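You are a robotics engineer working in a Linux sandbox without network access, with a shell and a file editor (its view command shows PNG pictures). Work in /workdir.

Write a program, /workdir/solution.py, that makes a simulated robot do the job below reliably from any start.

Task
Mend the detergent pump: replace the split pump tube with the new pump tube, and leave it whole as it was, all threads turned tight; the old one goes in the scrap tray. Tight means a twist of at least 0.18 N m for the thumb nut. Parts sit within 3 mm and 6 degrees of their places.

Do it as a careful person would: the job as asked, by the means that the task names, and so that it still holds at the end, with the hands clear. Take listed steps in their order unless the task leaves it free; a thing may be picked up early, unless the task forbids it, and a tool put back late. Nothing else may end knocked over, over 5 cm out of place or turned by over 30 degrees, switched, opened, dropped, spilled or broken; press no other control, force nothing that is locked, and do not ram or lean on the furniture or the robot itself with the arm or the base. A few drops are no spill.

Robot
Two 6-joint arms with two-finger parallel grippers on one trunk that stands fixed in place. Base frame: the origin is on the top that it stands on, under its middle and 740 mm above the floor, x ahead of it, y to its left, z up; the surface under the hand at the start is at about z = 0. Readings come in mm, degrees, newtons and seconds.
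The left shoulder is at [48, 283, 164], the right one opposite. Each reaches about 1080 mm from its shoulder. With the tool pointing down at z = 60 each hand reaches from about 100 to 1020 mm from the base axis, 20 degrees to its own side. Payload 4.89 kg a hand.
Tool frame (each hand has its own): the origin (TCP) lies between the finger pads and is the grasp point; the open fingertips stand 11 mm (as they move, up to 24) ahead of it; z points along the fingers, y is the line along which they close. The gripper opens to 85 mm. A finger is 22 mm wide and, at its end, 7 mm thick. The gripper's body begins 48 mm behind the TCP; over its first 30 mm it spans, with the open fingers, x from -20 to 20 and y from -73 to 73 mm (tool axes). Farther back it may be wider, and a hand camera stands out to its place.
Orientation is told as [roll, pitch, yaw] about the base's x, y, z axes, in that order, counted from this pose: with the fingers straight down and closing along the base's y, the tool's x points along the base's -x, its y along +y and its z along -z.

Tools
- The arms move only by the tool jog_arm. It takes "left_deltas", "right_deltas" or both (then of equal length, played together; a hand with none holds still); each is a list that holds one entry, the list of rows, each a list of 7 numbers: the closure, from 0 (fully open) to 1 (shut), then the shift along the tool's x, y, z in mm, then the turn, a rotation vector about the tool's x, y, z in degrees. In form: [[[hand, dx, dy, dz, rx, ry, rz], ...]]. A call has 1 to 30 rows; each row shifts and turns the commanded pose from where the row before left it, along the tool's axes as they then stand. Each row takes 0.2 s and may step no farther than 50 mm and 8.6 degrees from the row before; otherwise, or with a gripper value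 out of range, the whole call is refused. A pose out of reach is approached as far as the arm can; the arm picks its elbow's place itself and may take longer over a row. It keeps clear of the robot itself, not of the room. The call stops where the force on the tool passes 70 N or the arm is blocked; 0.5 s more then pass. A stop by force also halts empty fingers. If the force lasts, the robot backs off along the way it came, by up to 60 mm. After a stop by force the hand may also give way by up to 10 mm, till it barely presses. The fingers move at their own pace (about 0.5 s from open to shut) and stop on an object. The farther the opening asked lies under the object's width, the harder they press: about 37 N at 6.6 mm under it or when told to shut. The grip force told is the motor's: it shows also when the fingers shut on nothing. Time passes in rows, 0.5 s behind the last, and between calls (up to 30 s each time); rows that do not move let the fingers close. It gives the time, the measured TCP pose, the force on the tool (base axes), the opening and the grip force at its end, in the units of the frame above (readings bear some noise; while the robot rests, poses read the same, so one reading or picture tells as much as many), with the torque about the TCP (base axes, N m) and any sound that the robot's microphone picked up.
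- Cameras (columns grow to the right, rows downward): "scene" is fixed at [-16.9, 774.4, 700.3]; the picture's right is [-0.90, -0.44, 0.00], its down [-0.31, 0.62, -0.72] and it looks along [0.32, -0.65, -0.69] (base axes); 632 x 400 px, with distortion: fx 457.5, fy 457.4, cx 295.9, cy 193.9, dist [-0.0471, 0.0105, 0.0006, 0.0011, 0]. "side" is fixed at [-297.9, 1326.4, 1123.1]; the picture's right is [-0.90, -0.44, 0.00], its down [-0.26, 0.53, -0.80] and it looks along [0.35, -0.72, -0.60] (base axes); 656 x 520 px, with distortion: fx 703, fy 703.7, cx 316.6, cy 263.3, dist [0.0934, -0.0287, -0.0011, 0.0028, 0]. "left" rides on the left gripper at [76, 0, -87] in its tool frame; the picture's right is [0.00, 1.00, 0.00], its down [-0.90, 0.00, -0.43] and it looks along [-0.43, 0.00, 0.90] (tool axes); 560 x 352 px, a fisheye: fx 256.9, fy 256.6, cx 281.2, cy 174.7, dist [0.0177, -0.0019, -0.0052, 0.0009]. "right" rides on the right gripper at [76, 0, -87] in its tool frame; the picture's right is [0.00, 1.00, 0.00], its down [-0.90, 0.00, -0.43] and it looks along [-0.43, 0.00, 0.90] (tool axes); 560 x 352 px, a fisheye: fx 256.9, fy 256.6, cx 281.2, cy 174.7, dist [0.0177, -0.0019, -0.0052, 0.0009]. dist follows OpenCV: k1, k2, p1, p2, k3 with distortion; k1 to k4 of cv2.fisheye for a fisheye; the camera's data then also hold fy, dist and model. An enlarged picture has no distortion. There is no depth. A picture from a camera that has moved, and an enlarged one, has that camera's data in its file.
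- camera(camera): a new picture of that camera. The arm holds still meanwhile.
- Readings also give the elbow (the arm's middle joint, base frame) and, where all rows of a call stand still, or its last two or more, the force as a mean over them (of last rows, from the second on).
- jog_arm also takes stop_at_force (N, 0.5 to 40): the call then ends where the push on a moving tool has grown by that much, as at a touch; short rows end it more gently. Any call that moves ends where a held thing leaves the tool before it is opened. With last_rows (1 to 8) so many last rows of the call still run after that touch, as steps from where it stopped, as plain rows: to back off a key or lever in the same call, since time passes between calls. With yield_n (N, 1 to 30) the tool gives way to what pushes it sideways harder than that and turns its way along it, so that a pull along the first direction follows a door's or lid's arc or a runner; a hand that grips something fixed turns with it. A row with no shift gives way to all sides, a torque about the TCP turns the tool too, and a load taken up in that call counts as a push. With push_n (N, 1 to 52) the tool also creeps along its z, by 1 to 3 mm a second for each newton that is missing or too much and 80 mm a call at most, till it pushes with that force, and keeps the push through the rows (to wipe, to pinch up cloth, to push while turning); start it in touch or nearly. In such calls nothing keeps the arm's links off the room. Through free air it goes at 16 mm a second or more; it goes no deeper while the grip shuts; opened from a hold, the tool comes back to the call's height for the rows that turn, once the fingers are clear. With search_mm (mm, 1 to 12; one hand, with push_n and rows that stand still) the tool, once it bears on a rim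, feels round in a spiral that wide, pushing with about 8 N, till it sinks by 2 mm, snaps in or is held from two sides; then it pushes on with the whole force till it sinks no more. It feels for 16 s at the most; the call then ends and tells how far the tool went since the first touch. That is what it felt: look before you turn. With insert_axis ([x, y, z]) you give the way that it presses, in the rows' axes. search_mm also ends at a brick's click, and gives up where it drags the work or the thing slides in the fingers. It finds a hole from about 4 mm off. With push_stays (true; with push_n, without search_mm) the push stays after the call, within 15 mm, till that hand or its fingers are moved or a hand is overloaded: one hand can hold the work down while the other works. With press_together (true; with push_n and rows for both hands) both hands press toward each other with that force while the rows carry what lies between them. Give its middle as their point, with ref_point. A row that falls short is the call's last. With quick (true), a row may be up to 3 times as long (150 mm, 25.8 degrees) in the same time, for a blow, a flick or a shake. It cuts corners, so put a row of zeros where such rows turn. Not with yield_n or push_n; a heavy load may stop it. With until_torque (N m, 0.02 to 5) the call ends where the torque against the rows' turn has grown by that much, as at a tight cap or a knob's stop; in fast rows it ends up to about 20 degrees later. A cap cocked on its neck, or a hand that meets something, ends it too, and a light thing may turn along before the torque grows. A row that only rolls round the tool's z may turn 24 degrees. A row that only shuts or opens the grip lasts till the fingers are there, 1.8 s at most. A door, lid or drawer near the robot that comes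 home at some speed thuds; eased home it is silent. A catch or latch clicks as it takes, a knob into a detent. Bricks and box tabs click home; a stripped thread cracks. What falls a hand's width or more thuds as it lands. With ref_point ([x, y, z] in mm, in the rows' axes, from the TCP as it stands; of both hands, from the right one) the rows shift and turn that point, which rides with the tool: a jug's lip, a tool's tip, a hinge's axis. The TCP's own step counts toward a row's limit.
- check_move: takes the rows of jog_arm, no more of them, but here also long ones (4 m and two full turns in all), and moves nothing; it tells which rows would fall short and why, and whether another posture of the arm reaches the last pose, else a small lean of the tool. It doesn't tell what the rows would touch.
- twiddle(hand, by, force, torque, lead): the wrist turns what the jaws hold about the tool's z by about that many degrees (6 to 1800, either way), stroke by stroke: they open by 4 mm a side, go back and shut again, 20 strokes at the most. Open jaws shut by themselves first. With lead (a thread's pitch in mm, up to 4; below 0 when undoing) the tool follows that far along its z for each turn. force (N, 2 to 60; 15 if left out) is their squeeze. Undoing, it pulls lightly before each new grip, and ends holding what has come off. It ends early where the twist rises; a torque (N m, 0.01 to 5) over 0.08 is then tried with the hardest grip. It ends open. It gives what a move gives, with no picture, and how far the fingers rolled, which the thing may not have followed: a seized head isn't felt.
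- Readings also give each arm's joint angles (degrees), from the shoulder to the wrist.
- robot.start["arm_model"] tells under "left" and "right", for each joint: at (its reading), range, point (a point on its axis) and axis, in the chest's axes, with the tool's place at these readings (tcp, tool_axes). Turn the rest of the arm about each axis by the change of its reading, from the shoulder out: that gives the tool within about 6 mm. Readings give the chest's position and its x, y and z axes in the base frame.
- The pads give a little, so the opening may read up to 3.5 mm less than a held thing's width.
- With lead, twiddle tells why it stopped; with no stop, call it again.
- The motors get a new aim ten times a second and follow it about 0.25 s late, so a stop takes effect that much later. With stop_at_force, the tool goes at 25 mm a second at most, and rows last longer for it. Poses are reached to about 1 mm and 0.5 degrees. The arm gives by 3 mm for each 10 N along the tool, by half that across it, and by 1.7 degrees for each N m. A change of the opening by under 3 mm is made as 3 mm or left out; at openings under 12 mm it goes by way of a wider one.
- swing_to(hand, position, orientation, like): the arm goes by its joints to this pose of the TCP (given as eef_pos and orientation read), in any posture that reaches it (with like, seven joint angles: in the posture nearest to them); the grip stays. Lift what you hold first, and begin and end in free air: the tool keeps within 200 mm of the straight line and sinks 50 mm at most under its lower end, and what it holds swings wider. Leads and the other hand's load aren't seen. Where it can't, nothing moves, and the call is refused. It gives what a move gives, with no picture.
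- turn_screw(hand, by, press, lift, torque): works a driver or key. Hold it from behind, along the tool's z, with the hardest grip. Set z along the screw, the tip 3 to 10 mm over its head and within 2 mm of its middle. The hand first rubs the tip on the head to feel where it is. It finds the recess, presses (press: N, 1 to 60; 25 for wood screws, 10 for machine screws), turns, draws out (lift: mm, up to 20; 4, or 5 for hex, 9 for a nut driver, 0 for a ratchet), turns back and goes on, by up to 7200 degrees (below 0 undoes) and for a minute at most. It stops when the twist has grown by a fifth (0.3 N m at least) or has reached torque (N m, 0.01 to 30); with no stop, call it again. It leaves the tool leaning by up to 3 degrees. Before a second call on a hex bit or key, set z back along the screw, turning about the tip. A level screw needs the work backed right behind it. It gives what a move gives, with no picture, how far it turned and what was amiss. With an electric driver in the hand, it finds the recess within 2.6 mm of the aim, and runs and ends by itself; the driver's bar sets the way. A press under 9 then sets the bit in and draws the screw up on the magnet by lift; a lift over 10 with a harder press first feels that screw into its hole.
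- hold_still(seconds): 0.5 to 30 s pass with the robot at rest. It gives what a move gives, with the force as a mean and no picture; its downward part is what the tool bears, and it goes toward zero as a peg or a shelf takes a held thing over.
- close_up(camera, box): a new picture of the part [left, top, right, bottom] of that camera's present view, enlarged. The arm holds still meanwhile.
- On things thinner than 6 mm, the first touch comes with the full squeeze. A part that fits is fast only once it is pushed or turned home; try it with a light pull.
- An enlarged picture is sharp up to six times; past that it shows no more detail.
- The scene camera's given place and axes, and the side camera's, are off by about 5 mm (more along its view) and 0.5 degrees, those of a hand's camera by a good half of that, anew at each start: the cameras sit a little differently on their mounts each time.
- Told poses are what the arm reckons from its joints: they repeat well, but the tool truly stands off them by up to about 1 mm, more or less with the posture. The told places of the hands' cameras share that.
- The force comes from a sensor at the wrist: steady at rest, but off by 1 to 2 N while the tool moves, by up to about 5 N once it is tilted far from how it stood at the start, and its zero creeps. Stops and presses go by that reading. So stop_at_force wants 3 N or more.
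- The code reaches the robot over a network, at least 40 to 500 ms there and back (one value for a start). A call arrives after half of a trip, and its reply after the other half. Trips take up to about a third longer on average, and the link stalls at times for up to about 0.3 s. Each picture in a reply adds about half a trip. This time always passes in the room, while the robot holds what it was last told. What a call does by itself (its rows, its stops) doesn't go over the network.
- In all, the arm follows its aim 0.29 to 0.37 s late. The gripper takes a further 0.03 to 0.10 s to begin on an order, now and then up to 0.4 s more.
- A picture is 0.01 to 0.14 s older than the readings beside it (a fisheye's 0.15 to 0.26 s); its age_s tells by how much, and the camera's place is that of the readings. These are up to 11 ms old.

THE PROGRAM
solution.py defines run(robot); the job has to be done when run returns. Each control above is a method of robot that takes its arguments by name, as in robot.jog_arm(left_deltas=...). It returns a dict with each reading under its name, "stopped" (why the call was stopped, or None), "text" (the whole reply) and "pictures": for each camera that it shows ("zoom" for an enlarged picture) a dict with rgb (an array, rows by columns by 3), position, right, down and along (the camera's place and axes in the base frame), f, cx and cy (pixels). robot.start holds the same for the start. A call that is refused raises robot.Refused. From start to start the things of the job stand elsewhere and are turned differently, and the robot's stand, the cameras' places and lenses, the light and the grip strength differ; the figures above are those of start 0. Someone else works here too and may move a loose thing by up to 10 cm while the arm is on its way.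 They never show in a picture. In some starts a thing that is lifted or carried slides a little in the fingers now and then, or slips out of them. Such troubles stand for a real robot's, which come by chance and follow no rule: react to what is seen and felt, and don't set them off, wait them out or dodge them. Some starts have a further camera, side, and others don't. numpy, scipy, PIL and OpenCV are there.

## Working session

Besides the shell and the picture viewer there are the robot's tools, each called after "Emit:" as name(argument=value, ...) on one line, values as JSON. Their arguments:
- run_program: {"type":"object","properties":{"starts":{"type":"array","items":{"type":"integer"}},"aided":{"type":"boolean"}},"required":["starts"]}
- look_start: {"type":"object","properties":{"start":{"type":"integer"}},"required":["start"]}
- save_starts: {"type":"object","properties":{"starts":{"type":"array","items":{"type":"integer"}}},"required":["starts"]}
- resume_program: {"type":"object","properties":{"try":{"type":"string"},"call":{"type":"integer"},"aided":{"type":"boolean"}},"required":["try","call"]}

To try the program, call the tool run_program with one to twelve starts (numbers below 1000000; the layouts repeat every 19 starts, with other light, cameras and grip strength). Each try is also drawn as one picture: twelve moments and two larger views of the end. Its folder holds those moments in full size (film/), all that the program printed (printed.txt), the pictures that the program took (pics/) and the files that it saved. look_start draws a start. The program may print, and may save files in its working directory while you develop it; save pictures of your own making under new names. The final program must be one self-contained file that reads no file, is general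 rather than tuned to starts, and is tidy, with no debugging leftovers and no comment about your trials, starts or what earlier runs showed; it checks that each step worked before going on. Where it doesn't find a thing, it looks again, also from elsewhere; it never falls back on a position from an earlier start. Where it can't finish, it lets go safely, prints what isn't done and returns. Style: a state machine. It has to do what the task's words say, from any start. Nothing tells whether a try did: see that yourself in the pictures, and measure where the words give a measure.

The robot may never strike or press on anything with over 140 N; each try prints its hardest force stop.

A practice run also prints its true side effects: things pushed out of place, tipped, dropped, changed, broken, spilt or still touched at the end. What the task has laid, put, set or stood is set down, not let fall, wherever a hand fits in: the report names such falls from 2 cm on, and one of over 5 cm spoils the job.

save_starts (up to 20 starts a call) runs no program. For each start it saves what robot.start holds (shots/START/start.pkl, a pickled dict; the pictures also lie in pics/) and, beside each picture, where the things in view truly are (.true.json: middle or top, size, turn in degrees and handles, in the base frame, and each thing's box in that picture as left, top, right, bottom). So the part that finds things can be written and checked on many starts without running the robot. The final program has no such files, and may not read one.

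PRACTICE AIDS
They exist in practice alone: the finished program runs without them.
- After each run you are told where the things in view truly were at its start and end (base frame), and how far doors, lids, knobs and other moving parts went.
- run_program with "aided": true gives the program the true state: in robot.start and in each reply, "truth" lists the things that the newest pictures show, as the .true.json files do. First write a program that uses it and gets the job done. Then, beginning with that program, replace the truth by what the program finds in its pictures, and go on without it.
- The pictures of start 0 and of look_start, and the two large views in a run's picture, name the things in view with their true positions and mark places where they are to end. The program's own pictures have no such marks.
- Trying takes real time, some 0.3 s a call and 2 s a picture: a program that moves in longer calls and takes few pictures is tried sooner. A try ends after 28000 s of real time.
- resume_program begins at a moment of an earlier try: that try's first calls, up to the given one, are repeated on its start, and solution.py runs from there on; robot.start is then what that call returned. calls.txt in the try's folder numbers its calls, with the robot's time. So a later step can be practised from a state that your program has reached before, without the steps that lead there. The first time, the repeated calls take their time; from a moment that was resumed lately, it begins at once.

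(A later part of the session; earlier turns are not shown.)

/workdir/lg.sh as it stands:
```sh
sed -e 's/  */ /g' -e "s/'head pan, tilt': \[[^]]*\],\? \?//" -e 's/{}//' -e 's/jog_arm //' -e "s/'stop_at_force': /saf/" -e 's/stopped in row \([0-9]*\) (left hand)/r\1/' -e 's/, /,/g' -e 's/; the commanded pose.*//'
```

```bash
cd /workdir && cat src/a_geom.py src/b_models.py src/c_vision.py src/d_search.py src/e_hand.py
```

```text
import math
from contextlib import suppress

import cv2
import numpy as np
from scipy.ndimage import gaussian_filter1d
from scipy.spatial.transform import Rotation


# ------------------------------------------------------------------ geometry

UP = np.array([0.0, 0.0, 1.0])
inv = np.linalg.inv


def turn(vector):
    return Rotation.from_rotvec(vector, degrees=True).as_matrix()


def turn_vector(rotation):
    return Rotation.from_matrix(rotation).as_rotvec(degrees=True)


def frame(origin, rotation):
    pose = np.eye(4)
    pose[:3, :3], pose[:3, 3] = rotation, origin
    return pose


def at(x=0.0, y=0.0, z=0.0, yaw=0.0, pitch=0.0):
    return frame((x, y, z), turn(UP * yaw) @ turn((0, pitch, 0)))


def apply(pose, points):
    return points @ pose[:3, :3].T + pose[:3, 3]


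def unit(vectors):
    return vectors / np.maximum(np.linalg.norm(vectors, axis=-1, keepdims=True), 1e-9)


def wrap(angle, period=360):
    return (angle + period / 2) % period - period / 2


def lean_of(pose):
    """The turn about a level axis that takes the vertical to the pose's z."""
    axis = np.cross(UP, pose[:3, 2])
    return unit(axis) * math.degrees(math.atan2(np.linalg.norm(axis), pose[2, 2]))


def tilt_of(pose):
    return np.linalg.norm(lean_of(pose))


def yaw_of(pose):
    upright = turn(-lean_of(pose)) @ pose[:3, :3]
    return math.degrees(math.atan2(upright[1, 0], upright[0, 0]))


def levelled(pose, z=0.0):
    return at(*pose[:2, 3], z, yaw_of(pose))


def apart(first, second):
    """Level distance between two poses."""
    return np.linalg.norm(first[:2, 3] - second[:2, 3])


# -------------------------------------------------------------------- shapes

# Weights on log RGB; each rises by 1 or more from the background into such a surface.
WHITE = np.array([2.0, 2.0, 2.0])
DARK = -WHITE
RED = np.array([5.0, -2.5, -2.5])
TEAL = np.array([-7.0, 7.0, 0.0])
GLASS = np.array([-16.0, 8.0, 8.0])
RUBBER = np.array([-4.0, 20.0, -16.0])


def box(x, y, width, depth, corner=0.0):
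    """Signed distance to a rounded rectangle."""
    def distance(px, py):
        dx, dy = abs(px - x) - width / 2 + corner, abs(py - y) - depth / 2 + corner
        return np.hypot(np.maximum(dx, 0), np.maximum(dy, 0)) + np.minimum(np.maximum(dx, dy), 0) - corner
    return distance


def disc(x, y, radius):
    return box(x, y, 2 * radius, 2 * radius, radius)


def horseshoe(radius, width, legs):
    """Signed distance to a half ring about the origin whose legs run toward -y."""
    return lambda px, py: np.maximum(abs(np.hypot(px, np.maximum(py, 0)) - radius) - width / 2, -legs - py)


class Prism:
    """An upright solid over a plan. Without a colour it only hides what lies behind it."""

    def __init__(self, plan, foot, top, colour=None, fillet=0.0, spacing=2.0):
        self.plan, self.foot, self.top, self.colour, self.fillet = plan, foot, top, colour, fillet
        if colour is not None:
            x, y = np.mgrid[-110.3:110:spacing, -110.3:110:spacing].reshape(2, -1)
            depth = -plan(x, y)
            x, y, depth = (values[(depth > 0) & (depth <= spacing)] for values in (x, y, depth))
            slope = [plan(x + 0.01, y) + depth, plan(x, y + 0.01) + depth, 0 * x]
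            self.normals = unit(np.column_stack(slope))
            self.points = np.column_stack([x, y, 0 * x]) + self.normals * (depth - fillet)[:, None]

    def outline(self, eye):
        """Points of the silhouette seen from eye, and its outward normals there."""
        facing = np.sum((eye - self.points) * self.normals, axis=1) > self.fillet
        points = self.points + np.outer(np.where(facing, self.foot + self.fillet, self.top - self.fillet), UP)
        normals = unit(np.cross(np.cross(UP, self.normals), eye - points - self.fillet * self.normals))
        return points + self.fillet * normals, normals

    def hides(self, points, eye):
        rise = (np.linspace(self.foot + self.fillet, self.top - self.fillet, 5)[:, None] - points[:, 2])
        share = rise / (eye[2] - points[:, 2])
        x, y = (points[:, i] + share * (eye[i] - points[:, i]) for i in (0, 1))
        return np.any((share > 0.005) & (self.plan(x, y) < 0), axis=0)


def gaps(points, solids):
    """How far each point is from lying in or under one of these (shape, pose)."""
    distances = [np.full(len(points), np.inf)]
    for shape, pose in solids:
        x, y, z = apply(inv(pose), points).T
        distances += [np.maximum(prism.plan(x, y), z - prism.top) for prism in shape]
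    return np.min(distances, axis=0)


def finger_shape(opening):
    tip = -np.interp(opening, (26, 40, 85), (24, 22.7, 11))
    return [prism for side in (-1, 1) for prism in (
        Prism(box(0, side * (opening / 2 + 4), 25, 10), tip - 1, tip + 40),
        Prism(box(0, side * (opening / 2 + 14), 30, 18), tip + 6, tip + 45),
        Prism(box(0, side * (opening / 4 + 38), 42, 60), 24, 60))]


PUMP_SHAPE = [Prism(box(0, -15, 134, 130, 3), 0, 56, DARK, 2, spacing=3),
              Prism(horseshoe(37.8, 7, 32), 56, 89, WHITE),
              *(Prism(disc(x, 0, 9), 56, 89, WHITE) for x in (-52, 52)),
              *(Prism(box(x, -56, 4.6, 19), 56, 71, WHITE) for x in (-43, 43))]
TUBE_SHAPE = [Prism(horseshoe(28, 9.4, 56), 2.1, 11.5, RUBBER, 4.7),
              Prism(box(0, -56, 79.6, 14, 1), 0, 14, DARK, 1, spacing=1.5),
              Prism(box(0, -56, 24, 12, 2), 14, 35.5, DARK, 1.5)]
ROTOR_SHAPE = [Prism(box(0, 0, 60, 16, 1.5), 13, 16, RED, 1, spacing=1.5),
               Prism(box(0, 0, 16, 60, 1.5), 13, 16, RED, 1, spacing=1.5),
               Prism(disc(0, 0, 9), 16, 29, RED, 1, spacing=1.5)]
COVER_SHAPE = [Prism(box(0, 0, 127.6, 83.6), 0, 5, GLASS, spacing=3),
               Prism(disc(0, 0, 10), 5, 21, TEAL, 0.8, spacing=1)]
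NUT_SHAPE = [Prism(disc(0, 0, 13.1), 0, 15.5, DARK, 0.5, spacing=1)]
TRAY_SHAPE = [Prism(box(0, 0, 150, 190, 14), 20, 30, RED, spacing=5)]


# -------------------------------------------------------------------- vision

FIXED = (1e-6,) * 6

# How far edges are sought in each round of a fit (mm).
ROUGH = (10, 10, 7, 7, 5)
FAR = (8, 6, 6, 4, 3, 2, 1.5, 1.5)
NEAR = (3, 2, 1.5, 1.5)


class View:
    """A picture from the hand camera. mount is the shared correction to the camera's told place."""

    def __init__(self, picture, hand, opening, mount):
        self.picture, self.mount = picture, mount
        self.fingers = (finger_shape(opening), hand)
        self.told = frame(picture["position"], np.column_stack([picture[k] for k in ("right", "down", "along")]))
        self.light = np.log(cv2.GaussianBlur(np.float32(picture["rgb"]), (0, 0), 0.8) + 25)

    @property
    def camera(self):
        return self.told @ self.mount

    def pixels(self, points):
        x, y, z = np.moveaxis(apply(inv(self.camera), points), -1, 0)
        lens, scale = self.picture, 1 / np.maximum(z, 1)
        if lens.get("model") == "fisheye":
            radius = np.hypot(x, y) + 1e-9
            angle = np.arctan2(radius, z)
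            scale = np.where(angle < 1.05, angle * np.polyval([*lens["dist"][::-1], 1], angle ** 2), 9) / radius
        return lens["cx"] + lens["f"] * x * scale, lens["cy"] + lens.get("fy", lens["f"]) * y * scale

    def sample(self, points):
        """Log RGB at a two-dimensional array of points; NaN outside the picture."""
        u, v = (np.float32(np.clip(values, -9, 9999)) for values in self.pixels(points))
        return cv2.remap(self.light, u, v, cv2.INTER_LINEAR, borderValue=(np.nan,) * 3)

    def hidden(self, points, solids, clear=GLASS):
        hidden = np.zeros(len(points), bool)
        for shape, pose in [self.fingers, *solids]:
            local, eye = apply(inv(pose), points), apply(inv(pose), self.camera[:3, 3])
            for prism in shape:
                if prism.colour is not clear:
                    hidden |= prism.hides(local, eye)
        return hidden

    def outline(self, shape, pose, others=()):
        """The shape's silhouette as far as it shows here: points, outward normals and colours."""
        eye = apply(inv(pose), self.camera[:3, 3])
        prisms = [prism for prism in shape if prism.colour is not None]
        points, normals = (np.vstack(column) for column in zip(*(prism.outline(eye) for prism in prisms)))
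        colours = np.vstack([np.tile(prism.colour, (len(prism.points), 1)) for prism in prisms])
        points, normals = apply(pose, points), normals @ pose[:3, :3].T
        shown = np.isfinite(self.sample(points[None])[0, :, 0])
        shown &= ~self.hidden(points + normals, [(shape, pose), *others])
        return points[shown], normals[shown], colours[shown]

    def edges(self, points, normals, colours, reach):
        """How far along each normal, within reach, the colour ends, and by what contrast."""
        steps = np.linspace(-1.5, 1.5, 61) * reach
        profiles = np.einsum("ijk,ik->ij", self.sample(points[:, None] + normals[:, None] * steps[:, None]), colours)
        falls = np.nan_to_num(-gaussian_filter1d(profiles, 3, order=1, mode="nearest")) * 12
        best = np.argmax(falls * np.exp(-0.5 * (steps / reach) ** 2), axis=1).clip(2, 58)
        rows, around = np.arange(len(points))[:, None], best[:, None] + np.arange(-2, 3)
        best += np.argmax(falls[rows, around], axis=1) - 2
        return steps[best], falls[rows[:, 0], best]


def equations(view, shape, pose, others, reach):
    """Edge offsets with their weights, and how small motions of the thing and of the camera change them."""
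    points, normals, colours = view.outline(shape, pose, others)
    if not len(points):
        return np.zeros((0, 12)), np.zeros(0), np.zeros(0)
    reach = max(reach, 3 * np.linalg.norm(points[0] - view.camera[:3, 3]) / view.picture["f"])
    offsets, contrast = view.edges(points, normals, colours, reach)

    def motion(about):
        lever = np.radians(np.cross(points - about[:3, 3], normals))
        return np.hstack([normals @ about[:3, :3], lever @ about[:3, :3]])
    return np.hstack([motion(pose), -motion(view.camera)]) / reach, offsets / reach, np.clip(2 * contrast - 1, 0, 1)


def nudge(pose, motion):
    return pose @ frame(motion[:3], turn(motion[3:]))


def fit(shape, pose, views, freedom, others, reaches, mount_freedom=FIXED):
    """Pulls the shape's silhouette onto the pictures' edges.

    freedom is the expected error of the pose along and about its own axes; with mount_freedom
    the camera's mount is refined too. Gives the pose and the share of the silhouette that matches.
    """
    stiffness, moved = 1 / np.r_[freedom, mount_freedom] ** 2, np.zeros(12)
    for reach in reaches:
        parts = [equations(view, shape, pose, others, reach) for view in views]
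        slopes, offsets, trust = (np.concatenate(column) for column in zip(*parts))
        if len(offsets) < 12:
            return pose, 0.0
        step = np.zeros(12)
        for tolerance in (1, 0.6, 0.4, 0.4):
            weights = trust / (1 + ((offsets - slopes @ step) / tolerance) ** 2) ** 2 * 150 * len(views) / len(offsets)
            step = np.linalg.solve((slopes.T * weights) @ slopes + np.diag(stiffness),
                                   slopes.T @ (weights * offsets) - stiffness * moved)
        moved += step
        pose = nudge(pose, step[:6])
        views[0].mount[:] = nudge(views[0].mount, step[6:])
    enough = 0.4 * sum(len(prism.points) for prism in shape)
    return pose, np.sum(trust * (abs(offsets - slopes @ step) < 0.5)) / max(len(offsets), enough)


def best_first(fits):
    return [pose for pose, _ in sorted(fits, key=lambda fitted: -fitted[1])]


CELL = 2.5
BENCH_CELLS = np.moveaxis(np.mgrid[0:600:CELL, -560:760:CELL, 0:1], 0, -1)[:, :, 0]


def search(shape, views, centre, span, symmetry, count=4):
    """The likeliest level poses of a shape within span of the centre, with its foot at that height."""
    margin = 48
    half = np.int32(np.array(span) / CELL)
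    rows, columns = 2 * half
    x, y = half + margin
    cells = np.moveaxis(np.mgrid[-x:x, -y:y, 0:1], 0, -1)[:, :, 0] * CELL + centre
    yaws = np.arange(0, symmetry, 6)
    scores = np.zeros((len(yaws), rows, columns), np.float32)
    nearest = np.argmin([np.linalg.norm(cells - view.camera[:3, 3], axis=2) for view in views], axis=0)
    for prism in shape:
        level = cells + (prism.top - prism.fillet) * UP
        plane = np.float32(np.choose(nearest, [view.sample(level) @ prism.colour for view in views]))
        picks = np.linspace(0, len(prism.points) - 1, min(40, len(prism.points) // 3)).astype(int)
        pairs = np.stack([prism.points[picks] + (prism.fillet + side) * prism.normals[picks] for side in (-3, 4)], 1)
        for score, yaw in zip(scores, yaws):
            for (i, j, _), (k, m, _) in np.rint(pairs @ turn(UP * yaw).T / CELL).astype(int) + margin:
                contrast = plane[i:i + rows, j:j + columns] - plane[k:k + rows, m:m + columns]
                score += np.fmin(np.fmax(contrast, -0.5), 1.5)
    best, poses = scores.max(axis=0), []
    for _ in range(count):
        i, j = np.unravel_index(best.argmax(), best.shape)
        poses.append(at(*cells[i + margin, j + margin], yaws[scores[:, i, j].argmax()]))
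        cv2.circle(best, (int(j), int(i)), 6, -1e9, -1)
    return poses


def bare_bench(view, solids):
    """The cells of the bench that the view shows, and those that are grey and without sharp edges."""
    fine, coarse = (cv2.GaussianBlur(view.sample(BENCH_CELLS), (0, 0), blur) for blur in (0.8, 1.6))
    detail = abs(fine - coarse).max(axis=2)
    shown = np.isfinite(detail) & (unit(view.camera[:3, 3] - BENCH_CELLS)[..., 2] > 0.75)
    hidden = np.zeros(shown.shape, np.uint8)
    hidden[shown] = view.hidden(BENCH_CELLS[shown], solids, clear=False)
    return shown & (cv2.dilate(hidden, np.ones((9, 9))) == 0), (detail < 0.03) & (np.ptp(coarse, axis=2) < 0.4)


# ---------------------------------------------------------------------- hand

TO_TOOL = np.array([-1.0, 1.0, -1.0])
FULL_OPENING = 85.0


class Mishap(Exception):
    """A step did not work."""


class OutOfReach(Mishap):
    """The arm went only as far as it could."""


class Hand:
    """One arm. Its pose has the origin at the TCP, z up along the fingers and the camera toward -x."""

    def __init__(self, robot, side):
        self.robot, self.side, self.reading = robot, side, robot.start
        self.model = robot.start["arm_model"][side]
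        self.joints = np.add(self.model["point"], robot.start["chest position"])
        self.closure = 0.0
        self.mount = np.eye(4)
        self.sight = View(robot.start["pictures"][side], self.pose, FULL_OPENING, self.mount)

    def read(self, name):
        return self.reading[f"{self.side}_{name}"]

    @property
    def pose(self):
        return frame(self.read("eef_pos"), Rotation.from_euler("xyz", self.read("orientation"), degrees=True).as_matrix())

    @property
    def height(self):
        return self.read("eef_pos")[2]

    @property
    def force(self):
        return np.array(self.read("wrist_force"))

    @property
    def opening(self):
        return self.read("grip_width")

    @property
    def holding(self):
        return self.opening > 6 and self.read("grip_force") > 3

    def reach(self, pose):
        """Level distance from the arm's column to the wrist."""
        return np.linalg.norm((apply(pose, 242 * UP) - self.joints[0])[:2])

    def heading(self, pose):
        """The yaw that the hand has there with its wrist in mid range."""
        x, y, _ = apply(pose, 242 * UP) - self.joints[0]
        return math.degrees(math.atan2(y, x) + math.asin(134 / max(134, math.hypot(x, y))))

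    def roll(self, pose):
        """About where the wrist's last joint stands at that pose."""
        now = self.pose
        return wrap(self.read("joint angles")[6] + yaw_of(pose) - yaw_of(now) - self.heading(pose) + self.heading(now))

    def rows(self, goals, step, swing=8):
        rows, last = [], self.pose
        for goal in goals:
            origin, lean, yaw = last[:3, 3], lean_of(last), yaw_of(last)
            shift, tip, spin = goal[:3, 3] - origin, lean_of(goal) - lean, yaw_of(goal) - yaw
            spin += 360 * round((self.roll(goal) - self.roll(last) - spin) / 360)
            count = math.ceil(max(np.linalg.norm(shift) / step, (abs(spin) + np.linalg.norm(tip)) / swing, 1))
            for share in np.arange(1, count + 1) / count:
                aim = frame(origin + share * shift, turn(lean + share * tip) @ turn(UP * (yaw + share * spin)))
                change, last = inv(last) @ aim, aim
                rows.append(np.r_[self.closure, TO_TOOL * change[:3, 3], TO_TOOL * turn_vector(change[:3, :3])].tolist())
        return rows

    def can_reach(self, *goals):
        rows = self.rows(goals, step=150, swing=30)
        return "fall short" not in self.robot.check_move(**{f"{self.side}_deltas": [rows]})["text"]

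    def jog(self, rows, **options):
        """Plays the rows and gives the reason if they were stopped."""
        for first in range(0, len(rows), 30):
            self.reading = self.robot.jog_arm(**{f"{self.side}_deltas": [rows[first:first + 30]]}, **options)
            if "out of reach" in self.reading["text"]:
                raise OutOfReach("the arm does not reach")
            if self.reading["stopped"]:
                break
        return self.reading["stopped"]

    def rest(self, rows=1):
        return [[self.closure, 0, 0, 0, 0, 0, 0]] * rows

    def move(self, *goals, step=35):
        stopped = self.jog(self.rows(goals, step) + self.rest(2))
        if stopped:
            raise Mishap(stopped)

    def centre(self, goal):
        """Takes up the play of the joints till the hand is right above the goal."""
        for _ in range(6):
            error = (goal - self.pose)[:2, 3]
            if np.linalg.norm(error) < 0.4:
                break
            self.move(at(*(error - 0.25 * unit(error))) @ self.pose)

    def feel(self, height, force=6, step=4, aside=(0, 0)):
        """Goes gently up or down till it touches, and gives how far from that height the hand then is."""
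        start = at(*aside) @ self.pose
        self.jog(self.rows([start, at(z=height - start[2, 3]) @ start], step), stop_at_force=force)
        return abs(self.height - height)

    def grip(self, opening):
        self.closure = float(np.clip(1 - opening / FULL_OPENING, 0, 1))
        self.jog(self.rest())

    def twiddle(self, **options):
        self.reading = self.robot.twiddle(hand=self.side, **options)
        self.closure = 1.0 if self.read("grip_force") > 3 else 1 - self.opening / FULL_OPENING
        return self.reading["stopped"] or ""

    def holds_twist(self, twist):
        """Grips, turns clockwise in small steps and lets go; tells whether this twist was reached."""
        unloaded, opening, reached = self.read("moment")[2], self.opening, False
        self.grip(0)
        for _ in range(15):
            self.jog([[self.closure, 0, 0, 0, 0, 0, 2]])
            reached = self.read("moment")[2] - unloaded >= twist
            if reached:
                break
        self.grip(opening)
        return reached

    def look(self):
        return View(self.robot.camera(camera=self.side)["pictures"][self.side], self.pose, self.opening, self.mount)

    def look_closely(self, points):
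        """An enlarged view that takes in these points."""
        pixels = np.column_stack(self.sight.pixels(apply(self.sight.fingers[1] @ inv(self.pose), points)))
        size = np.array(self.sight.light.shape[1::-1])
        half = np.clip(np.ptp(pixels, axis=0).max() / 2, 47, size.min() / 2)
        middle = np.clip((pixels.min(axis=0) + pixels.max(axis=0)) / 2, half, size - half)
        reply = self.robot.close_up(camera=self.side, box=np.r_[middle - half, middle + half].astype(int).tolist())
        return View(reply["pictures"]["zoom"], self.pose, self.opening, self.mount)


def hand_points(opening):
    """Points on the underside of the fingers, the gripper's body and the camera."""
    half = opening / 2
    corners = [(11, half, -23), (11, half + 8, -23), (14, half + 18, -8), (20, half + 28, 15), (20, 73, 48), (42, 42, 78)]
    return np.array([(x * i, y * j, z) for x, y, z in corners for i in (-1, 0, 1) for j in (-1, 1)]
                    + [(x, y, 68) for x in (-60, -100) for y in (-25, 0, 25)])
```

```bash
cd /workdir && cat hooks.py inj1.py build.py; grep -n "Trouble" runs/016_start47/log.txt runs/016_start56/log.txt runs/016_start47/printed.txt runs/016_start56/printed.txt
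```

```text
# ---- development hooks
import pickle as _pk, builtins as _b, time as _t
_S={'t0':0,'n':0,'truth':None,'job':None}
np.set_printoptions(precision=1,suppress=True,linewidth=200)
def _log(*a):
    with open('log.txt','a') as f: _b.print(*a,file=f)
def print(*a): _log('PRINT',*a); _b.print(*a)
def _sp(P): return None if P is None else np.r_[P[:3,3],yaw_of(P),lean_of(P)[:2]]
_NAMES={id(PUMP_SHAPE):'pump body',id(TUBE_SHAPE):'tube',id(ROTOR_SHAPE):'pump rotor',id(COVER_SHAPE):'pump cover',id(NUT_SHAPE):'thumb nut',id(TRAY_SHAPE):'scrap tray'}
def _tp(t):
    dy={'pump body':15,'new pump tube':23.5,'split pump tube':23.5}.get(t['name'],0)
    return at(*t['centre'],t['yaw'])@at(0,dy,-t['size'][2]/2)
class _Spy:
    def __init__(s,r): s._r=r; s.start=r.start; s.Refused=r.Refused
    def __getattr__(s,name):
        def call(**kw):
            _S['n']+=1
            r=getattr(s._r,name)(**kw)
            if r.get('truth'): _S['truth']=r['truth']
            o={k:v for k,v in kw.items() if 'deltas' not in k}
            if 'left_eef_pos' in r:
                x={k:v for k,v in r.items() if not k.startswith(('head','left_','right_','chest','text','pictures','time','stopped','truth','left joints','right joints'))}
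                _log('  #%d'%_S['n'],name,o or '','t',r['time'],r['left_eef_pos'],r['left_orientation'],'F',r['left_wrist_force'],'M',r['left_moment'],'w',r['left_grip_width'],r['left_grip_force'],'J6',r['left_joint angles'][6],'STOP '+r['stopped'] if r['stopped'] else '',x or '')
            elif name=='check_move':
                if 'short' in r['text']: _log('  #%d'%_S['n'],r['text'][:150])
            else:
                j=_S['job']; p=dict(list(r['pictures'].values())[0])
                if name=='close_up' and 'truth' in s.start:
                    _S['n']+=1; _S['truth']=s._r.check_move(left_deltas=[[[j.hand.closure,0,0,0,0,0,0]]]).get('truth')
                p.update(hand=j.hand.pose,w=j.hand.opening,truth=_S['truth'],mount=j.hand.mount.copy(),in_hand=j.in_hand,poses={t.name:t.pose for t in j.things()},part=j.steps[0][0].name if j.steps else None)
                p['rgb']=cv2.imencode('.png',p['rgb'])[1]
                list(r['pictures'].values())[0]['n']=_S['n']
                _pk.dump(p,open('p%03d.pkl'%_S['n'],'wb')); _log('  #%d'%_S['n'],name,o)
            return r
        return call
_fit=fit
def fit(shape,pose,views,freedom,*a,**k):
    P,q=_fit(shape,pose,views,freedom,*a,**k)
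    nm=_NAMES.get(id(shape),'?'); ts=[t for t in _S['truth'] or [] if nm in t['name']]; e=''
    if ts:
        t=min(ts,key=lambda t:np.linalg.norm((_tp(t)-P)[:3,3])); e='ERR %s tilt %s'%(np.r_[(P-_tp(t))[:3,3],wrap(yaw_of(P)-t['yaw'])],t['tilt'])
    kind=[n for n,v in globals().items() if v is freedom]
    _log(' FIT',nm,kind[0] if kind else '',[v.picture.get('n') for v in views],'q %.2f'%q,_sp(P),'moved',_sp(inv(pose)@P),e)
    return P,q
def _wrap(name):
    f=getattr(Job,name)
    def g(self):
        _log('STATE',name,self.steps[0][0].name if self.steps else '','real %.0f'%(_t.time()-_S['t0'])); return f(self)
    g.__name__=name; setattr(Job,name,g)
for _n in STATES: _wrap(_n)
def run(robot):
    _S['t0']=_t.time(); _S['job']=Job(_Spy(robot))
    try: _S['job'].run()
    except Exception:
        import traceback; _log(traceback.format_exc()); raise
    _log('END mount',_S['job'].hand.mount[:3,3])
# fault injection: let go of each part once, early in its lift
_rng=None
_carry=Job.carry
_done=set()
def carry(self):
    global _rng
    if _rng is None: _rng=np.random.default_rng(int(self.robot.start['pictures']['left']['rgb'].sum()))
    key=(self.part.name,self.destination)
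    if key not in _done and (not self.part.threaded or self.destination==SEAT or _rng.random()<.3):
        h=self.hand; c=h.closure; up=max(2,self.taken_from[2,3]+_rng.uniform(22,42)-(h.pose@self.in_hand)[2,3])
        o=1-(h.opening+10)/85; dx,dy=_rng.normal(0,1.5,2) if up>4 else (0,0)
        _log('INJECT drop',key,'up %.0f'%up,dx,dy)
        h.jog([[c,dx,dy,-up,0,0,0],[c,0,0,0,0,0,0],[o,0,0,0,0,0,0],[o,0,0,0,0,0,0],[o,0,0,-25,0,0,0],[c,0,0,0,0,0,0]])
    _done.add(key)
    return _carry(self)
Job.carry=carry
import glob,sys,re
s=''.join(open(f).read() for f in sorted(glob.glob('/workdir/src/[a-y]_*.py')))
import ast,builtins,symtable
t=ast.parse(s); N=list(ast.walk(t))
known={n.name for n in N if isinstance(n,ast.FunctionDef)}|{n.attr for n in N if isinstance(n,ast.Attribute) and isinstance(n.ctx,ast.Store)}
used={n.attr for n in N if isinstance(n,ast.Attribute) and isinstance(n.ctx,ast.Load)}|{n.id for n in N if isinstance(n,ast.Name) and isinstance(n.ctx,ast.Load)}
for n in N:
    if isinstance(n,ast.Attribute) and ast.unparse(n.value).split('.')[-1] in ('self','hand','part','thing','pump','tray','view','prism','idle') and n.attr not in known: print('UNKNOWN ATTR',n.attr,n.lineno)
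G={}; exec(s,G)
def walk(tb):
    for y in tb.get_symbols():
        if y.is_global() and y.get_name() not in G and not hasattr(builtins,y.get_name()): print('UNKNOWN NAME',y.get_name(),tb.get_name())
    for c in tb.get_children(): walk(c)
walk(symtable.symtable(s,'s','exec'))
for f in N:
    if isinstance(f,ast.FunctionDef):
        L=[n for n in ast.walk(f) if isinstance(n,ast.Name)]
        u=({n.id for n in L if isinstance(n.ctx,ast.Store)}|{a.arg for a in f.args.args})-{n.id for n in L if isinstance(n.ctx,ast.Load)}-{'_','self'}
        if u: print('UNUSED LOCAL',f.name,u)
u=(known|set(G))-used-{'__init__','__builtins__','__doc__'}
if u: print('UNUSED',u)
print('longest line',max(map(len,s.splitlines())))
if 'final' not in sys.argv:
    st=re.findall(r'    def (\w+)\(self\):',s[s.index('# States'):s.index('# Seeing')])
    s+=open('/workdir/hooks.py').read().replace('STATES',repr(st))
    for f in sys.argv[1:]: s+='\n'+open(f).read()
compile(s,'s','exec'); open('/workdir/solution.py','w').write(s); print(len(s.splitlines()),'lines')
runs/016_start47/log.txt:352:PRINT Trouble in take (cover): the cover has moved
runs/016_start47/log.txt:409:PRINT Trouble in carry (cover): stopped in row 4 (left hand): the held thing left the tool; the commanded pose is now the measured one
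runs/016_start47/log.txt:481:PRINT Trouble in insert (cover): it does not go home
runs/016_start56/log.txt:265:PRINT Trouble in insert (new tube): it slipped out of the fingers
runs/016_start47/printed.txt:1:Trouble in take (cover): the cover has moved
runs/016_start47/printed.txt:2:Trouble in carry (cover): stopped in row 4 (left hand): the held thing left the tool; the commanded pose is now the measured one
runs/016_start47/printed.txt:3:Trouble in insert (cover): it does not go home
runs/016_start56/printed.txt:1:Trouble in insert (new tube): it slipped out of the fingers
```

```bash
cd /workdir && sed -n 385,520p runs/016_start47/log.txt | sh lg.sh | cut -c1-230
```

```text
 FIT pump cover ANYHOW [300,302,304] q 0.14 [126.4 22.3 93.6 37.7 1.7 -6.9] moved [-2.6 3.9 -0.4 -4.3 -3.3 -6.3] ERR [ 28.4 -6.7 93.6 -172.3] tilt 0
 #305 t 831.8 [91.1,5.9,155.9] [-0.2,-0.1,-99.9] F [-0.5,1.0,-0.2] M [-0.14,-0.09,0.03] w 85.1 0.2 J6 -33.1 
 #307 close_up {'camera': 'left','box': [188,24,372,209]}
 #308 t 835.4 [115.8,16.8,155.0] [0.0,-0.2,-29.8] F [-0.8,1.1,1.0] M [-0.17,-0.15,0.02] w 85.1 0.0 J6 33.2 
 #310 close_up {'camera': 'left','box': [187,23,373,209]}
 FIT pump cover ANYHOW [307,310] q 0.75 [ 96.5 29.7 0.1 -149.7 -0.2 -0.1] moved [-1.7 0.2 0.7 -0. 1.8 1.4] ERR [-1.5 0.7 0.1 0.3] tilt 0
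STATE take cover real 1283
 #311 left hand would fall short: row 4 (row 4: the arm would meet the robot's body; short by 39.0 mm and 0.0 degrees; no clear posture reaches the last pos
 #313 t 840.4 [96.4,30.3,154.4] [0.0,-0.4,-104.8] F [-0.7,0.8,0.5] M [-0.12,-0.12,0.03] w 36.5 0.0 J6 -40.2 
 #314 {saf8} t 844.8 [96.2,30.0,71.0] [-0.1,-0.3,-104.7] F [-0.5,0.7,1.1] M [-0.12,-0.09,0.05] w 36.5 0.0 J6 -40.2 
 #316 close_up {'camera': 'left','box': [163,49,404,289]}
 FIT pump cover STANDING [316] q 0.94 [ 96.7 29.7 0.1 -149.7 -0.2 -0.1] moved [-0.2 0.1 0. 0. 0. -0. ] ERR [-1.3 0.7 0.1 0.3] tilt 0
 #317 t 846.6 [96.2,30.0,71.3] [0.0,-0.3,-104.7] F [-0.3,0.5,1.0] M [-0.1,-0.07,0.05] w 36.5 0.0 J6 -40.2 
 #318 t 848.0 [96.2,30.0,71.3] [0.0,-0.4,-104.7] F [-0.4,0.8,0.8] M [-0.13,-0.08,0.05] w 36.5 0.1 J6 -40.2 
 #319 t 849.4 [96.2,30.0,71.3] [0.0,-0.3,-104.7] F [-0.1,0.6,0.9] M [-0.09,-0.04,0.05] w 36.5 0.0 J6 -40.2 
 #320 t 850.7 [97.3,30.2,71.2] [0.0,-0.4,-104.7] F [-0.5,0.6,0.7] M [-0.09,-0.08,0.05] w 36.5 0.1 J6 -40.4 
 #321 t 852.1 [96.3,30.1,71.4] [0.0,-0.3,-104.7] F [-0.1,1.0,0.5] M [-0.15,-0.04,0.06] w 36.5 0.0 J6 -40.2 
 #322 t 853.5 [96.6,29.2,71.2] [0.0,-0.3,-104.7] F [-0.6,1.1,0.4] M [-0.16,-0.1,0.06] w 36.5 0.0 J6 -40.2 
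 #323 {saf6} t 856.6 [96.6,29.8,30.8] [0.0,-0.3,-104.7] F [-0.1,0.6,1.1] M [-0.07,-0.03,0.05] w 36.5 0.0 J6 -40.2 
 #324 t 857.8 [96.6,29.8,30.9] [0.1,-0.4,-104.7] F [-0.1,0.4,0.9] M [-0.11,-0.09,0.03] w 19.8 36.3 J6 -40.2 
STATE lift cover real 1308
 #325 {saf9} t 860.0 [96.4,29.6,52.7] [0.0,-0.3,-104.7] F [-0.4,0.9,-0.7] M [-0.12,-0.07,0.02] w 19.8 36.1 J6 -40.2 
STATE carry cover real 1311
 #326 t 861.3 [96.2,29.1,162.2] [0.0,-0.2,-104.6] F [-0.9,1.0,0.5] M [-0.13,-0.13,0.03] w 0.0 26.5 J6 -40.0 STOP r4: the held thing left the tool
PRINT Trouble in carry (cover): r4: the held thing left the tool
STATE recover cover real 1313
 #327 t 862.5 [96.2,29.0,161.9] [-0.1,0.0,-104.6] F [-0.6,0.7,0.2] M [-0.09,-0.09,0.03] w 8.0 0.1 J6 -40.0 
 #328 {saf12} t 865.3 [96.3,29.2,197.2] [-0.1,-0.1,-104.6] F [-0.5,0.8,0.2] M [-0.13,-0.1,0.03] w 8.0 0.1 J6 -40.0 
 #329 t 866.7 [96.4,29.1,197.1] [-0.1,0.0,-104.6] F [-0.1,0.7,0.1] M [-0.11,-0.03,0.03] w 8.0 0.1 J6 -40.0 
STATE find cover real 1319
 #330 t 870.6 [282.5,131.7,198.8] [0.0,0.0,-30.6] F [-0.9,0.6,0.1] M [-0.09,-0.15,0.04] w 85.1 0.1 J6 0.1 
 #332 close_up {'camera': 'left','box': [160,1,388,230]}
 FIT pump body STANDING [332] q 0.96 [273.3 144.2 -0. -95.8 0. -0. ] moved [ 0.2 -0.3 -0. -0. 0. 0. ] ERR [-1.6 -0.3 -0.5 0.2] tilt 0
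 #333 t 874.3 [92.5,7.9,154.2] [0.1,-0.1,-99.7] F [-0.2,1.7,0.9] M [-0.22,-0.02,0.03] w 85.1 0.1 J6 -33.1 
 #335 close_up {'camera': 'left','box': [187,25,373,211]}
 #336 t 877.9 [116.3,18.9,155.2] [0.0,-0.2,-29.6] F [-0.6,0.6,0.4] M [-0.09,-0.1,0.05] w 85.1 0.0 J6 33.1 
 #338 close_up {'camera': 'left','box': [186,25,372,211]}
 FIT pump cover ANYHOW [335,338] q 0.85 [ 103.2 37.5 0.5 -157.9 -0.4 -0. ] moved [-9.5 -3.4 0.4 -8.2 0.2 -0.1] ERR [-0.8 0.5 0.5 0.1] tilt 0
STATE take cover real 1335
 #339 left hand would fall short: row 4 (row 4: the arm would meet the robot's body; short by 25.0 mm and 0.0 degrees; no clear posture reaches the last pos
 #341 t 882.7 [103.8,36.9,155.3] [-0.1,-0.4,-112.8] F [0.2,1.0,0.5] M [-0.14,0.01,0.04] w 36.8 0.1 J6 -49.9 
 #342 {saf8} t 887.0 [103.8,36.6,70.9] [-0.1,-0.4,-112.7] F [-0.3,1.0,1.3] M [-0.15,-0.06,0.06] w 36.5 0.1 J6 -49.8 
 #344 close_up {'camera': 'left','box': [161,47,403,289]}
 FIT pump cover STANDING [344] q 0.96 [ 103.4 37.5 0.5 -157.9 -0.4 -0. ] moved [-0.2 0. -0. -0. -0. 0. ] ERR [-0.6 0.5 0.5 0.1] tilt 0
 #345 t 888.9 [103.4,37.6,71.0] [-0.1,-0.4,-112.7] F [-0.6,0.5,1.0] M [-0.09,-0.11,0.05] w 36.8 0.0 J6 -49.9 
 #346 {saf6} t 892.0 [102.9,37.7,30.4] [-0.2,-0.4,-112.7] F [0.0,1.2,0.8] M [-0.15,-0.04,0.04] w 36.5 0.0 J6 -49.8 
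 #347 t 893.2 [102.9,37.7,30.6] [0.0,-0.4,-112.7] F [-0.8,1.3,1.5] M [-0.2,-0.18,0.05] w 19.8 35.7 J6 -49.8 
STATE lift cover real 1352
 #348 {saf9} t 895.4 [103.0,37.2,53.0] [-0.2,-0.4,-112.7] F [-0.2,1.0,-0.7] M [-0.15,-0.06,0.02] w 19.8 35.9 J6 -49.8 
STATE carry cover real 1355
 #349 t 897.3 [102.9,38.2,179.7] [-0.2,-0.4,-112.7] F [-0.3,0.6,-0.6] M [-0.09,-0.05,0.04] w 20.5 36.3 J6 -49.8 
 #351 close_up {'camera': 'left','box': [136,37,438,339]}
 FIT pump cover HELD [351] q 0.62 [ 102.5 37.8 146.2 -161.1 -0.6 -0.7] moved [ 0.5 0.2 -3.4 -3.2 0.5 0.7] ERR [-0.5 -0.2 -0.8 -1.1] tilt 19
STATE insert cover real 1361
 #352 t 901.4 [281.5,130.7,199.3] [0.1,-0.6,-30.9] F [-1.1,0.7,-0.8] M [-0.12,-0.18,0.05] w 20.5 35.9 J6 0.1 
 #354 close_up {'camera': 'left','box': [160,0,389,228]}
 FIT pump body STANDING [354] q 0.92 [273.4 144.2 -0. -95.8 -0. -0. ] moved [-0.1 0.1 -0. -0. 0. 0. ] ERR [-1.5 -0.2 -0.5 0.2] tilt 0
 #356 close_up {'camera': 'left','box': [135,39,434,337]}
 FIT pump cover HELD [356] q 0.59 [281.5 130.2 164.9 -79.5 -0.2 -1.1] moved [ 0. -0.5 -0.8 -0.2 -0.1 -0.9] ERR [-0.5 -0.8 -1.1 -1.5] tilt 19
 #357 t 904.2 [274.9,143.8,180.0] [-0.5,0.6,-47.3] F [-0.5,1.0,-0.2] M [-0.14,-0.1,0.04] w 20.5 35.8 J6 -17.9 
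 #358 {saf8} t 906.4 [273.8,144.1,153.9] [-0.5,0.5,-47.3] F [-0.2,1.7,0.5] M [-0.26,-0.04,0.07] w 20.5 35.8 J6 -17.9 
 #359 t 907.8 [273.8,144.2,153.9] [-0.5,0.5,-47.3] F [-0.4,1.5,0.5] M [-0.21,-0.09,0.06] w 20.5 35.9 J6 -17.9 
 #360 {saf5} t 910.8 [273.6,143.7,132.7] [-0.5,0.5,-47.2] F [0.1,0.2,-0.8] M [-0.26,-0.04,0.07] w 19.8 36.6 J6 -17.7 STOP r12: the force on the tool changed by as much as was asked
 #361 {saf9} t 912.6 [273.9,142.9,131.3] [-0.5,0.6,-47.3] F [-1.5,0.7,1.5] M [-0.2,-0.22,0.05] w 19.8 35.8 J6 -17.7 STOP r6: the force on the tool changed by as much as was asked
 #362 {saf9} t 914.3 [273.9,143.0,131.3] [-0.5,0.6,-47.3] F [-1.4,0.7,1.4] M [-0.19,-0.24,0.05] w 19.8 35.8 J6 -17.7 STOP r5: the force on the tool changed by as much as was asked
 #363 {saf9} t 915.9 [274.0,142.9,131.3] [-0.5,0.6,-47.3] F [-1.1,1.0,1.7] M [-0.18,-0.18,0.04] w 19.8 35.9 J6 -17.7 STOP r5: the force on the tool changed by as much as was asked
 #364 {saf12} t 918.0 [274.0,143.4,153.9] [-0.5,0.6,-47.3] F [-0.4,1.4,-0.6] M [-0.21,-0.09,0.03] w 19.8 35.6 J6 -17.7 
 #365 t 919.4 [274.9,144.5,153.8] [-0.5,0.6,-47.3] F [-0.7,1.1,-0.4] M [-0.16,-0.13,0.03] w 19.8 35.7 J6 -18.0 
 #366 {saf5} t 922.2 [274.0,144.5,134.9] [-0.5,0.6,-47.3] F [-0.5,0.7,0.2] M [-0.17,-0.05,0.05] w 19.8 36.2 J6 -18.0 STOP r11: the force on the tool changed by as much as was asked
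 #367 {saf9} t 924.2 [274.9,143.4,131.0] [-0.5,0.5,-47.3] F [-0.3,-2.6,2.1] M [-0.2,-0.06,0.05] w 19.8 35.4 J6 -17.9 STOP r7: the force on the tool changed by as much as was asked
 #368 {saf9} t 925.8 [275.0,143.2,130.9] [-0.5,0.6,-47.4] F [-1.0,1.1,2.4] M [-0.17,-0.12,0.02] w 19.8 35.5 J6 -17.9 STOP r4: the force on the tool changed by as much as was asked
 #369 {saf9} t 927.5 [274.7,143.0,130.9] [-0.3,0.4,-47.3] F [-0.2,0.8,1.8] M [-0.16,-0.11,0.03] w 19.8 35.8 J6 -17.6 STOP r5: the force on the tool changed by as much as was asked
 #370 {saf12} t 929.7 [274.7,143.2,153.6] [-0.5,1.1,-47.3] F [-0.3,1.2,-0.4] M [-0.16,-0.06,0.05] w 19.8 36.0 J6 -17.7 
 #371 t 931.0 [273.6,144.1,153.3] [-0.5,1.1,-47.3] F [-0.1,1.0,0.0] M [-0.16,-0.04,0.07] w 19.8 36.2 J6 -17.7 
 #372 t 932.4 [272.5,144.9,153.8] [-0.5,1.1,-47.3] F [-0.6,0.0,-0.4] M [-0.01,-0.11,0.06] w 19.8 35.5 J6 -17.7 
 #373 t 933.8 [272.7,144.0,153.2] [-0.5,1.1,-47.3] F [-0.3,1.0,-0.1] M [-0.16,-0.06,0.06] w 19.8 36.1 J6 -17.6 
 #374 t 935.1 [272.7,144.0,153.2] [-0.5,1.1,-47.3] F [-0.1,1.2,-0.4] M [-0.17,-0.04,0.05] w 19.8 35.7 J6 -17.6 
 #375 t 936.5 [272.6,144.8,153.2] [-0.5,1.1,-47.3] F [-0.5,1.0,0.2] M [-0.14,-0.09,0.05] w 19.8 36.0 J6 -17.7 
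 #376 t 937.9 [272.6,144.8,153.2] [-0.5,1.1,-47.3] F [-0.7,0.8,-0.1] M [-0.12,-0.12,0.05] w 19.8 35.8 J6 -17.7 
 #377 {saf5} t 941.0 [273.1,143.8,133.8] [-0.5,0.9,-47.1] F [0.1,-2.2,0.2] M [-0.3,-0.12,0.08] w 19.8 35.5 J6 -17.5 STOP r12: the force on the tool changed by as much as was asked
 #378 {saf9} t 942.9 [273.9,143.3,131.1] [-0.4,0.8,-47.1] F [-0.7,1.1,1.3] M [-0.17,-0.16,0.05] w 19.8 36.0 J6 -17.5 STOP r6: the force on the tool changed by as much as was asked
 #379 {saf9} t 944.5 [273.1,143.2,130.9] [-0.2,0.6,-47.0] F [-0.6,0.6,1.6] M [-0.17,-0.13,0.06] w 19.8 35.6 J6 -17.2 STOP r5: the force on the tool changed by as much as was asked
 #380 {saf9} t 946.2 [273.3,143.1,130.9] [-0.5,0.8,-47.0] F [0.5,0.2,1.3] M [-0.05,-0.13,0.09] w 19.8 35.7 J6 -17.3 STOP r5: the force on the tool changed by as much as was asked
 #381 {saf12} t 948.4 [272.2,144.4,153.5] [-0.4,0.7,-47.3] F [-0.5,0.8,-0.1] M [-0.12,-0.08,0.04] w 19.8 35.3 J6 -17.7 
 #382 t 949.7 [274.2,144.8,153.5] [-0.4,0.7,-47.3] F [-0.1,0.9,-0.1] M [-0.14,-0.04,0.04] w 19.8 35.7 J6 -17.9 
 #383 t 951.1 [274.2,145.7,153.7] [-0.4,0.7,-47.3] F [-0.7,1.0,0.2] M [-0.15,-0.13,0.03] w 19.8 35.3 J6 -18.1 
 #384 {saf5} t 953.9 [272.9,144.8,135.4] [-0.5,0.6,-47.3] F [0.0,0.2,1.2] M [-0.14,-0.13,0.05] w 19.8 35.4 J6 -17.9 STOP r10: the force on the tool changed by as much as was asked
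 #385 {saf9} t 955.8 [274.1,144.1,132.8] [-0.8,0.3,-47.2] F [-0.5,-3.5,-0.3] M [-0.23,-0.12,0.09] w 19.8 35.6 J6 -18.1 STOP r6: the force on the tool changed by as much as was asked
 #386 {saf9} t 957.7 [274.0,143.3,131.0] [-0.3,0.4,-47.2] F [0.2,-3.3,2.0] M [-0.16,-0.1,0.06] w 19.8 35.8 J6 -17.6 STOP r6: the force on the tool changed by as much as was asked
 #387 {saf9} t 959.2 [274.0,143.1,130.8] [-0.2,0.4,-47.2] F [-0.2,0.8,2.2] M [-0.15,-0.12,0.06] w 19.8 36.0 J6 -17.4 STOP r4: the force on the tool changed by as much as was asked
 #388 {saf12} t 961.4 [273.7,143.2,153.3] [-0.7,0.7,-47.2] F [-0.8,1.1,-0.4] M [-0.17,-0.12,0.03] w 19.8 35.5 J6 -17.7 
 #389 {saf5} t 964.7 [274.0,142.9,130.8] [-0.6,0.7,-47.2] F [0.2,1.2,1.2] M [-0.21,-0.07,0.05] w 19.8 36.2 J6 -17.6 STOP r13: the force on the tool changed by as much as was asked
 #390 {saf9} t 966.3 [274.3,142.9,130.7] [-0.6,0.7,-47.2] F [-0.5,1.4,1.8] M [-0.22,-0.12,0.05] w 19.8 35.9 J6 -17.7 STOP r5: the force on the tool changed by as much as was asked
 #391 {saf9} t 967.9 [273.7,142.9,130.8] [-0.6,0.7,-47.2] F [0.1,1.0,1.2] M [-0.2,-0.08,0.03] w 19.8 36.0 J6 -17.6 STOP r5: the force on the tool changed by as much as was asked
 #392 {saf9} t 969.4 [274.1,142.7,130.7] [-0.6,0.7,-47.2] F [-0.1,1.0,1.4] M [-0.16,-0.1,0.06] w 19.8 35.4 J6 -17.6 STOP r4: the force on the tool changed by as much as was asked
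 #393 {saf12} t 971.6 [273.6,143.4,153.5] [-0.7,0.7,-47.2] F [-0.7,1.0,-0.2] M [-0.16,-0.14,0.03] w 19.8 35.8 J6 -17.7 
PRINT Trouble in insert (cover): it does not go home
STATE recover cover real 1487
 #394 {saf12} t 974.4 [274.3,142.8,188.9] [-0.7,0.7,-47.2] F [-0.6,0.9,-0.7] M [-0.11,-0.12,0.05] w 19.8 35.6 J6 -17.7 
 #395 t 975.7 [274.4,142.8,189.0] [-0.7,0.7,-47.2] F [-0.7,1.6,-0.7] M [-0.22,-0.13,0.05] w 19.8 36.0 J6 -17.7 
STATE set_aside cover real 1492
 #397 t 978.5 [155.6,-22.1,179.3] [-0.4,0.4,-56.3] F [-0.3,1.3,-0.1] M [-0.18,-0.06,0.06] w 19.8 36.1 J6 4.1 
 #398 {saf8} t 984.1 [155.2,-21.0,64.3] [-0.4,0.4,-56.2] F [-0.7,0.7,0.5] M [-0.08,-0.13,0.05] w 19.8 35.9 J6 4.1 
 #399 {saf4} t 987.5 [154.4,-21.2,33.2] [-0.4,0.4,-56.2] F [-0.7,0.9,0.3] M [-0.12,-0.13,0.05] w 19.8 35.7 J6 4.1 STOP r14: the force on the tool changed by as much as was asked
 #400 t 988.7 [154.4,-21.2,33.2] [-0.4,0.4,-56.2] F [-0.8,0.7,0.6] M [-0.1,-0.14,0.05] w 33.6 0.0 J6 4.1 
 #401 t 990.6 [154.4,-21.2,154.9] [-0.4,0.4,-56.2] F [-0.2,0.8,0.6] M [-0.11,-0.07,0.04] w 33.6 0.0 J6 4.1 
STATE find cover real 1514
 #402 t 993.6 [282.5,130.4,199.6] [0.3,0.1,-31.2] F [-1.0,0.4,0.8] M [-0.06,-0.18,0.04] w 85.1 0.0 J6 -0.1 
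 #404 close_up {'camera': 'left','box': [160,0,388,229]}
 FIT pump body STANDING [404] q 0.96 [273. 144.3 -0. -96. 0. -0. ] moved [-0. -0.4 -0. -0.1 0. 0. ] ERR [-0.9 -0.1 -0.5 0. ] tilt 0
 #405 t 996.9 [165.4,-41.5,154.9] [0.0,-0.2,-60.5] F [-0.3,1.3,0.9] M [-0.18,-0.06,0.07] w 85.1 0.0 J6 0.2 
 #407 close_up {'camera': 'left','box': [189,25,372,207]}
 FIT pump cover STANDING [407] q 0.97 [ 154.1 -21.7 0. -107.8 -0. -0. ] moved [ 0.2 0.6 0. -3. 0. -0. ] ERR [-0.9 0.3 0. 0.2] tilt 0
STATE take cover real 1524
 #409 t 1000.5 [154.2,-21.9,155.7] [0.4,-0.1,-18.0] F [-0.3,0.4,0.4] M [-0.03,-0.09,0.05] w 35.8 0.1 J6 42.9 
 #410 {saf8} t 1005.0 [154.4,-21.8,70.8] [0.4,-0.1,-18.1] F [-0.7,1.1,1.1] M [-0.14,-0.13,0.06] w 35.8 0.0 J6 42.8 
 #412 close_up {'camera': 'left','box': [159,63,394,298]}
 FIT pump cover STANDING [412] q 0.86 [ 153.7 -21.7 0. -107.7 -0. -0. ] moved [ 0.2 -0.4 0. 0.2 0. 0. ] ERR [-1.3 0.3 0. 0.3] tilt 0
 #413 t 1006.9 [154.4,-21.8,71.0] [0.4,-0.1,-18.1] F [-0.2,0.8,1.6] M [-0.1,-0.06,0.07] w 35.8 0.0 J6 42.8 
 #414 t 1008.2 [153.4,-21.9,71.1] [0.4,-0.1,-18.1] F [-0.8,0.9,0.9] M [-0.12,-0.15,0.07] w 35.8 0.1 J6 42.9 
 #415 {saf6} t 1011.4 [153.5,-21.5,30.3] [0.4,-0.1,-18.1] F [-0.8,1.1,1.2] M [-0.15,-0.14,0.07] w 35.8 0.0 J6 42.9 
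 #416 t 1012.6 [153.4,-21.5,30.4] [0.4,-0.1,-18.1] F [-0.6,0.8,1.0] M [-0.13,-0.12,0.06] w 19.8 36.4 J6 42.9 
STATE lift cover real 1542
 #417 {saf9} t 1014.7 [153.2,-21.8,52.5] [0.4,-0.1,-18.1] F [-0.4,1.1,-0.9] M [-0.14,-0.09,0.04] w 19.8 35.8 J6 42.9 
STATE carry cover real 1545
 #418 t 1016.7 [154.2,-21.0,180.3] [0.4,-0.1,-18.1] F [-0.5,0.9,-0.4] M [-0.12,-0.09,0.03] w 19.8 35.5 J6 42.8 
 #420 close_up {'camera': 'left','box': [122,43,430,352]}
 FIT pump cover HELD [420] q 0.83 [ 154.7 -21.4 149.3 -104.2 -0.3 -0.1] moved [ 0.2 0.2 -0.6 3.4 0.2 -0.3] ERR [-1.3 0.6 -0.7 -0.2] tilt 0
STATE insert cover real 1550
 #421 t 1019.7 [280.7,132.2,196.8] [-0.3,-0.1,-30.7] F [-0.5,0.8,0.3] M [-0.12,-0.1,0.05] w 19.8 35.6 J6 -0.1 
 #423 close_up {'camera': 'left','box': [160,2,389,232]}
 FIT pump body STANDING [423] q 0.90 [273.4 143.9 -0. -96. 0. -0. ] moved [ 0.3 0.4 -0. 0. 0. 0. ] ERR [-0.6 -0.5 -0.5 0. ] tilt 0
 #425 close_up {'camera': 'left','box': [120,45,426,352]}
 FIT pump cover HELD [425] q 0.91 [ 280.9 131.1 166.2 -116.8 -0.5 0.5] moved [ 0.3 0. 0.4 0.1 -0.3 0.3] ERR [-1.1 0.1 0.2 0.2] tilt 0
 #426 t 1022.7 [273.2,144.4,180.1] [0.4,-0.2,-9.9] F [-0.2,0.4,0.4] M [-0.05,-0.07,0.07] w 19.8 35.8 J6 20.1 
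 #427 {saf8} t 1024.9 [273.3,144.4,150.6] [0.4,-0.2,-9.9] F [-0.4,0.8,0.4] M [-0.12,-0.08,0.07] w 19.8 35.6 J6 20.1 
```

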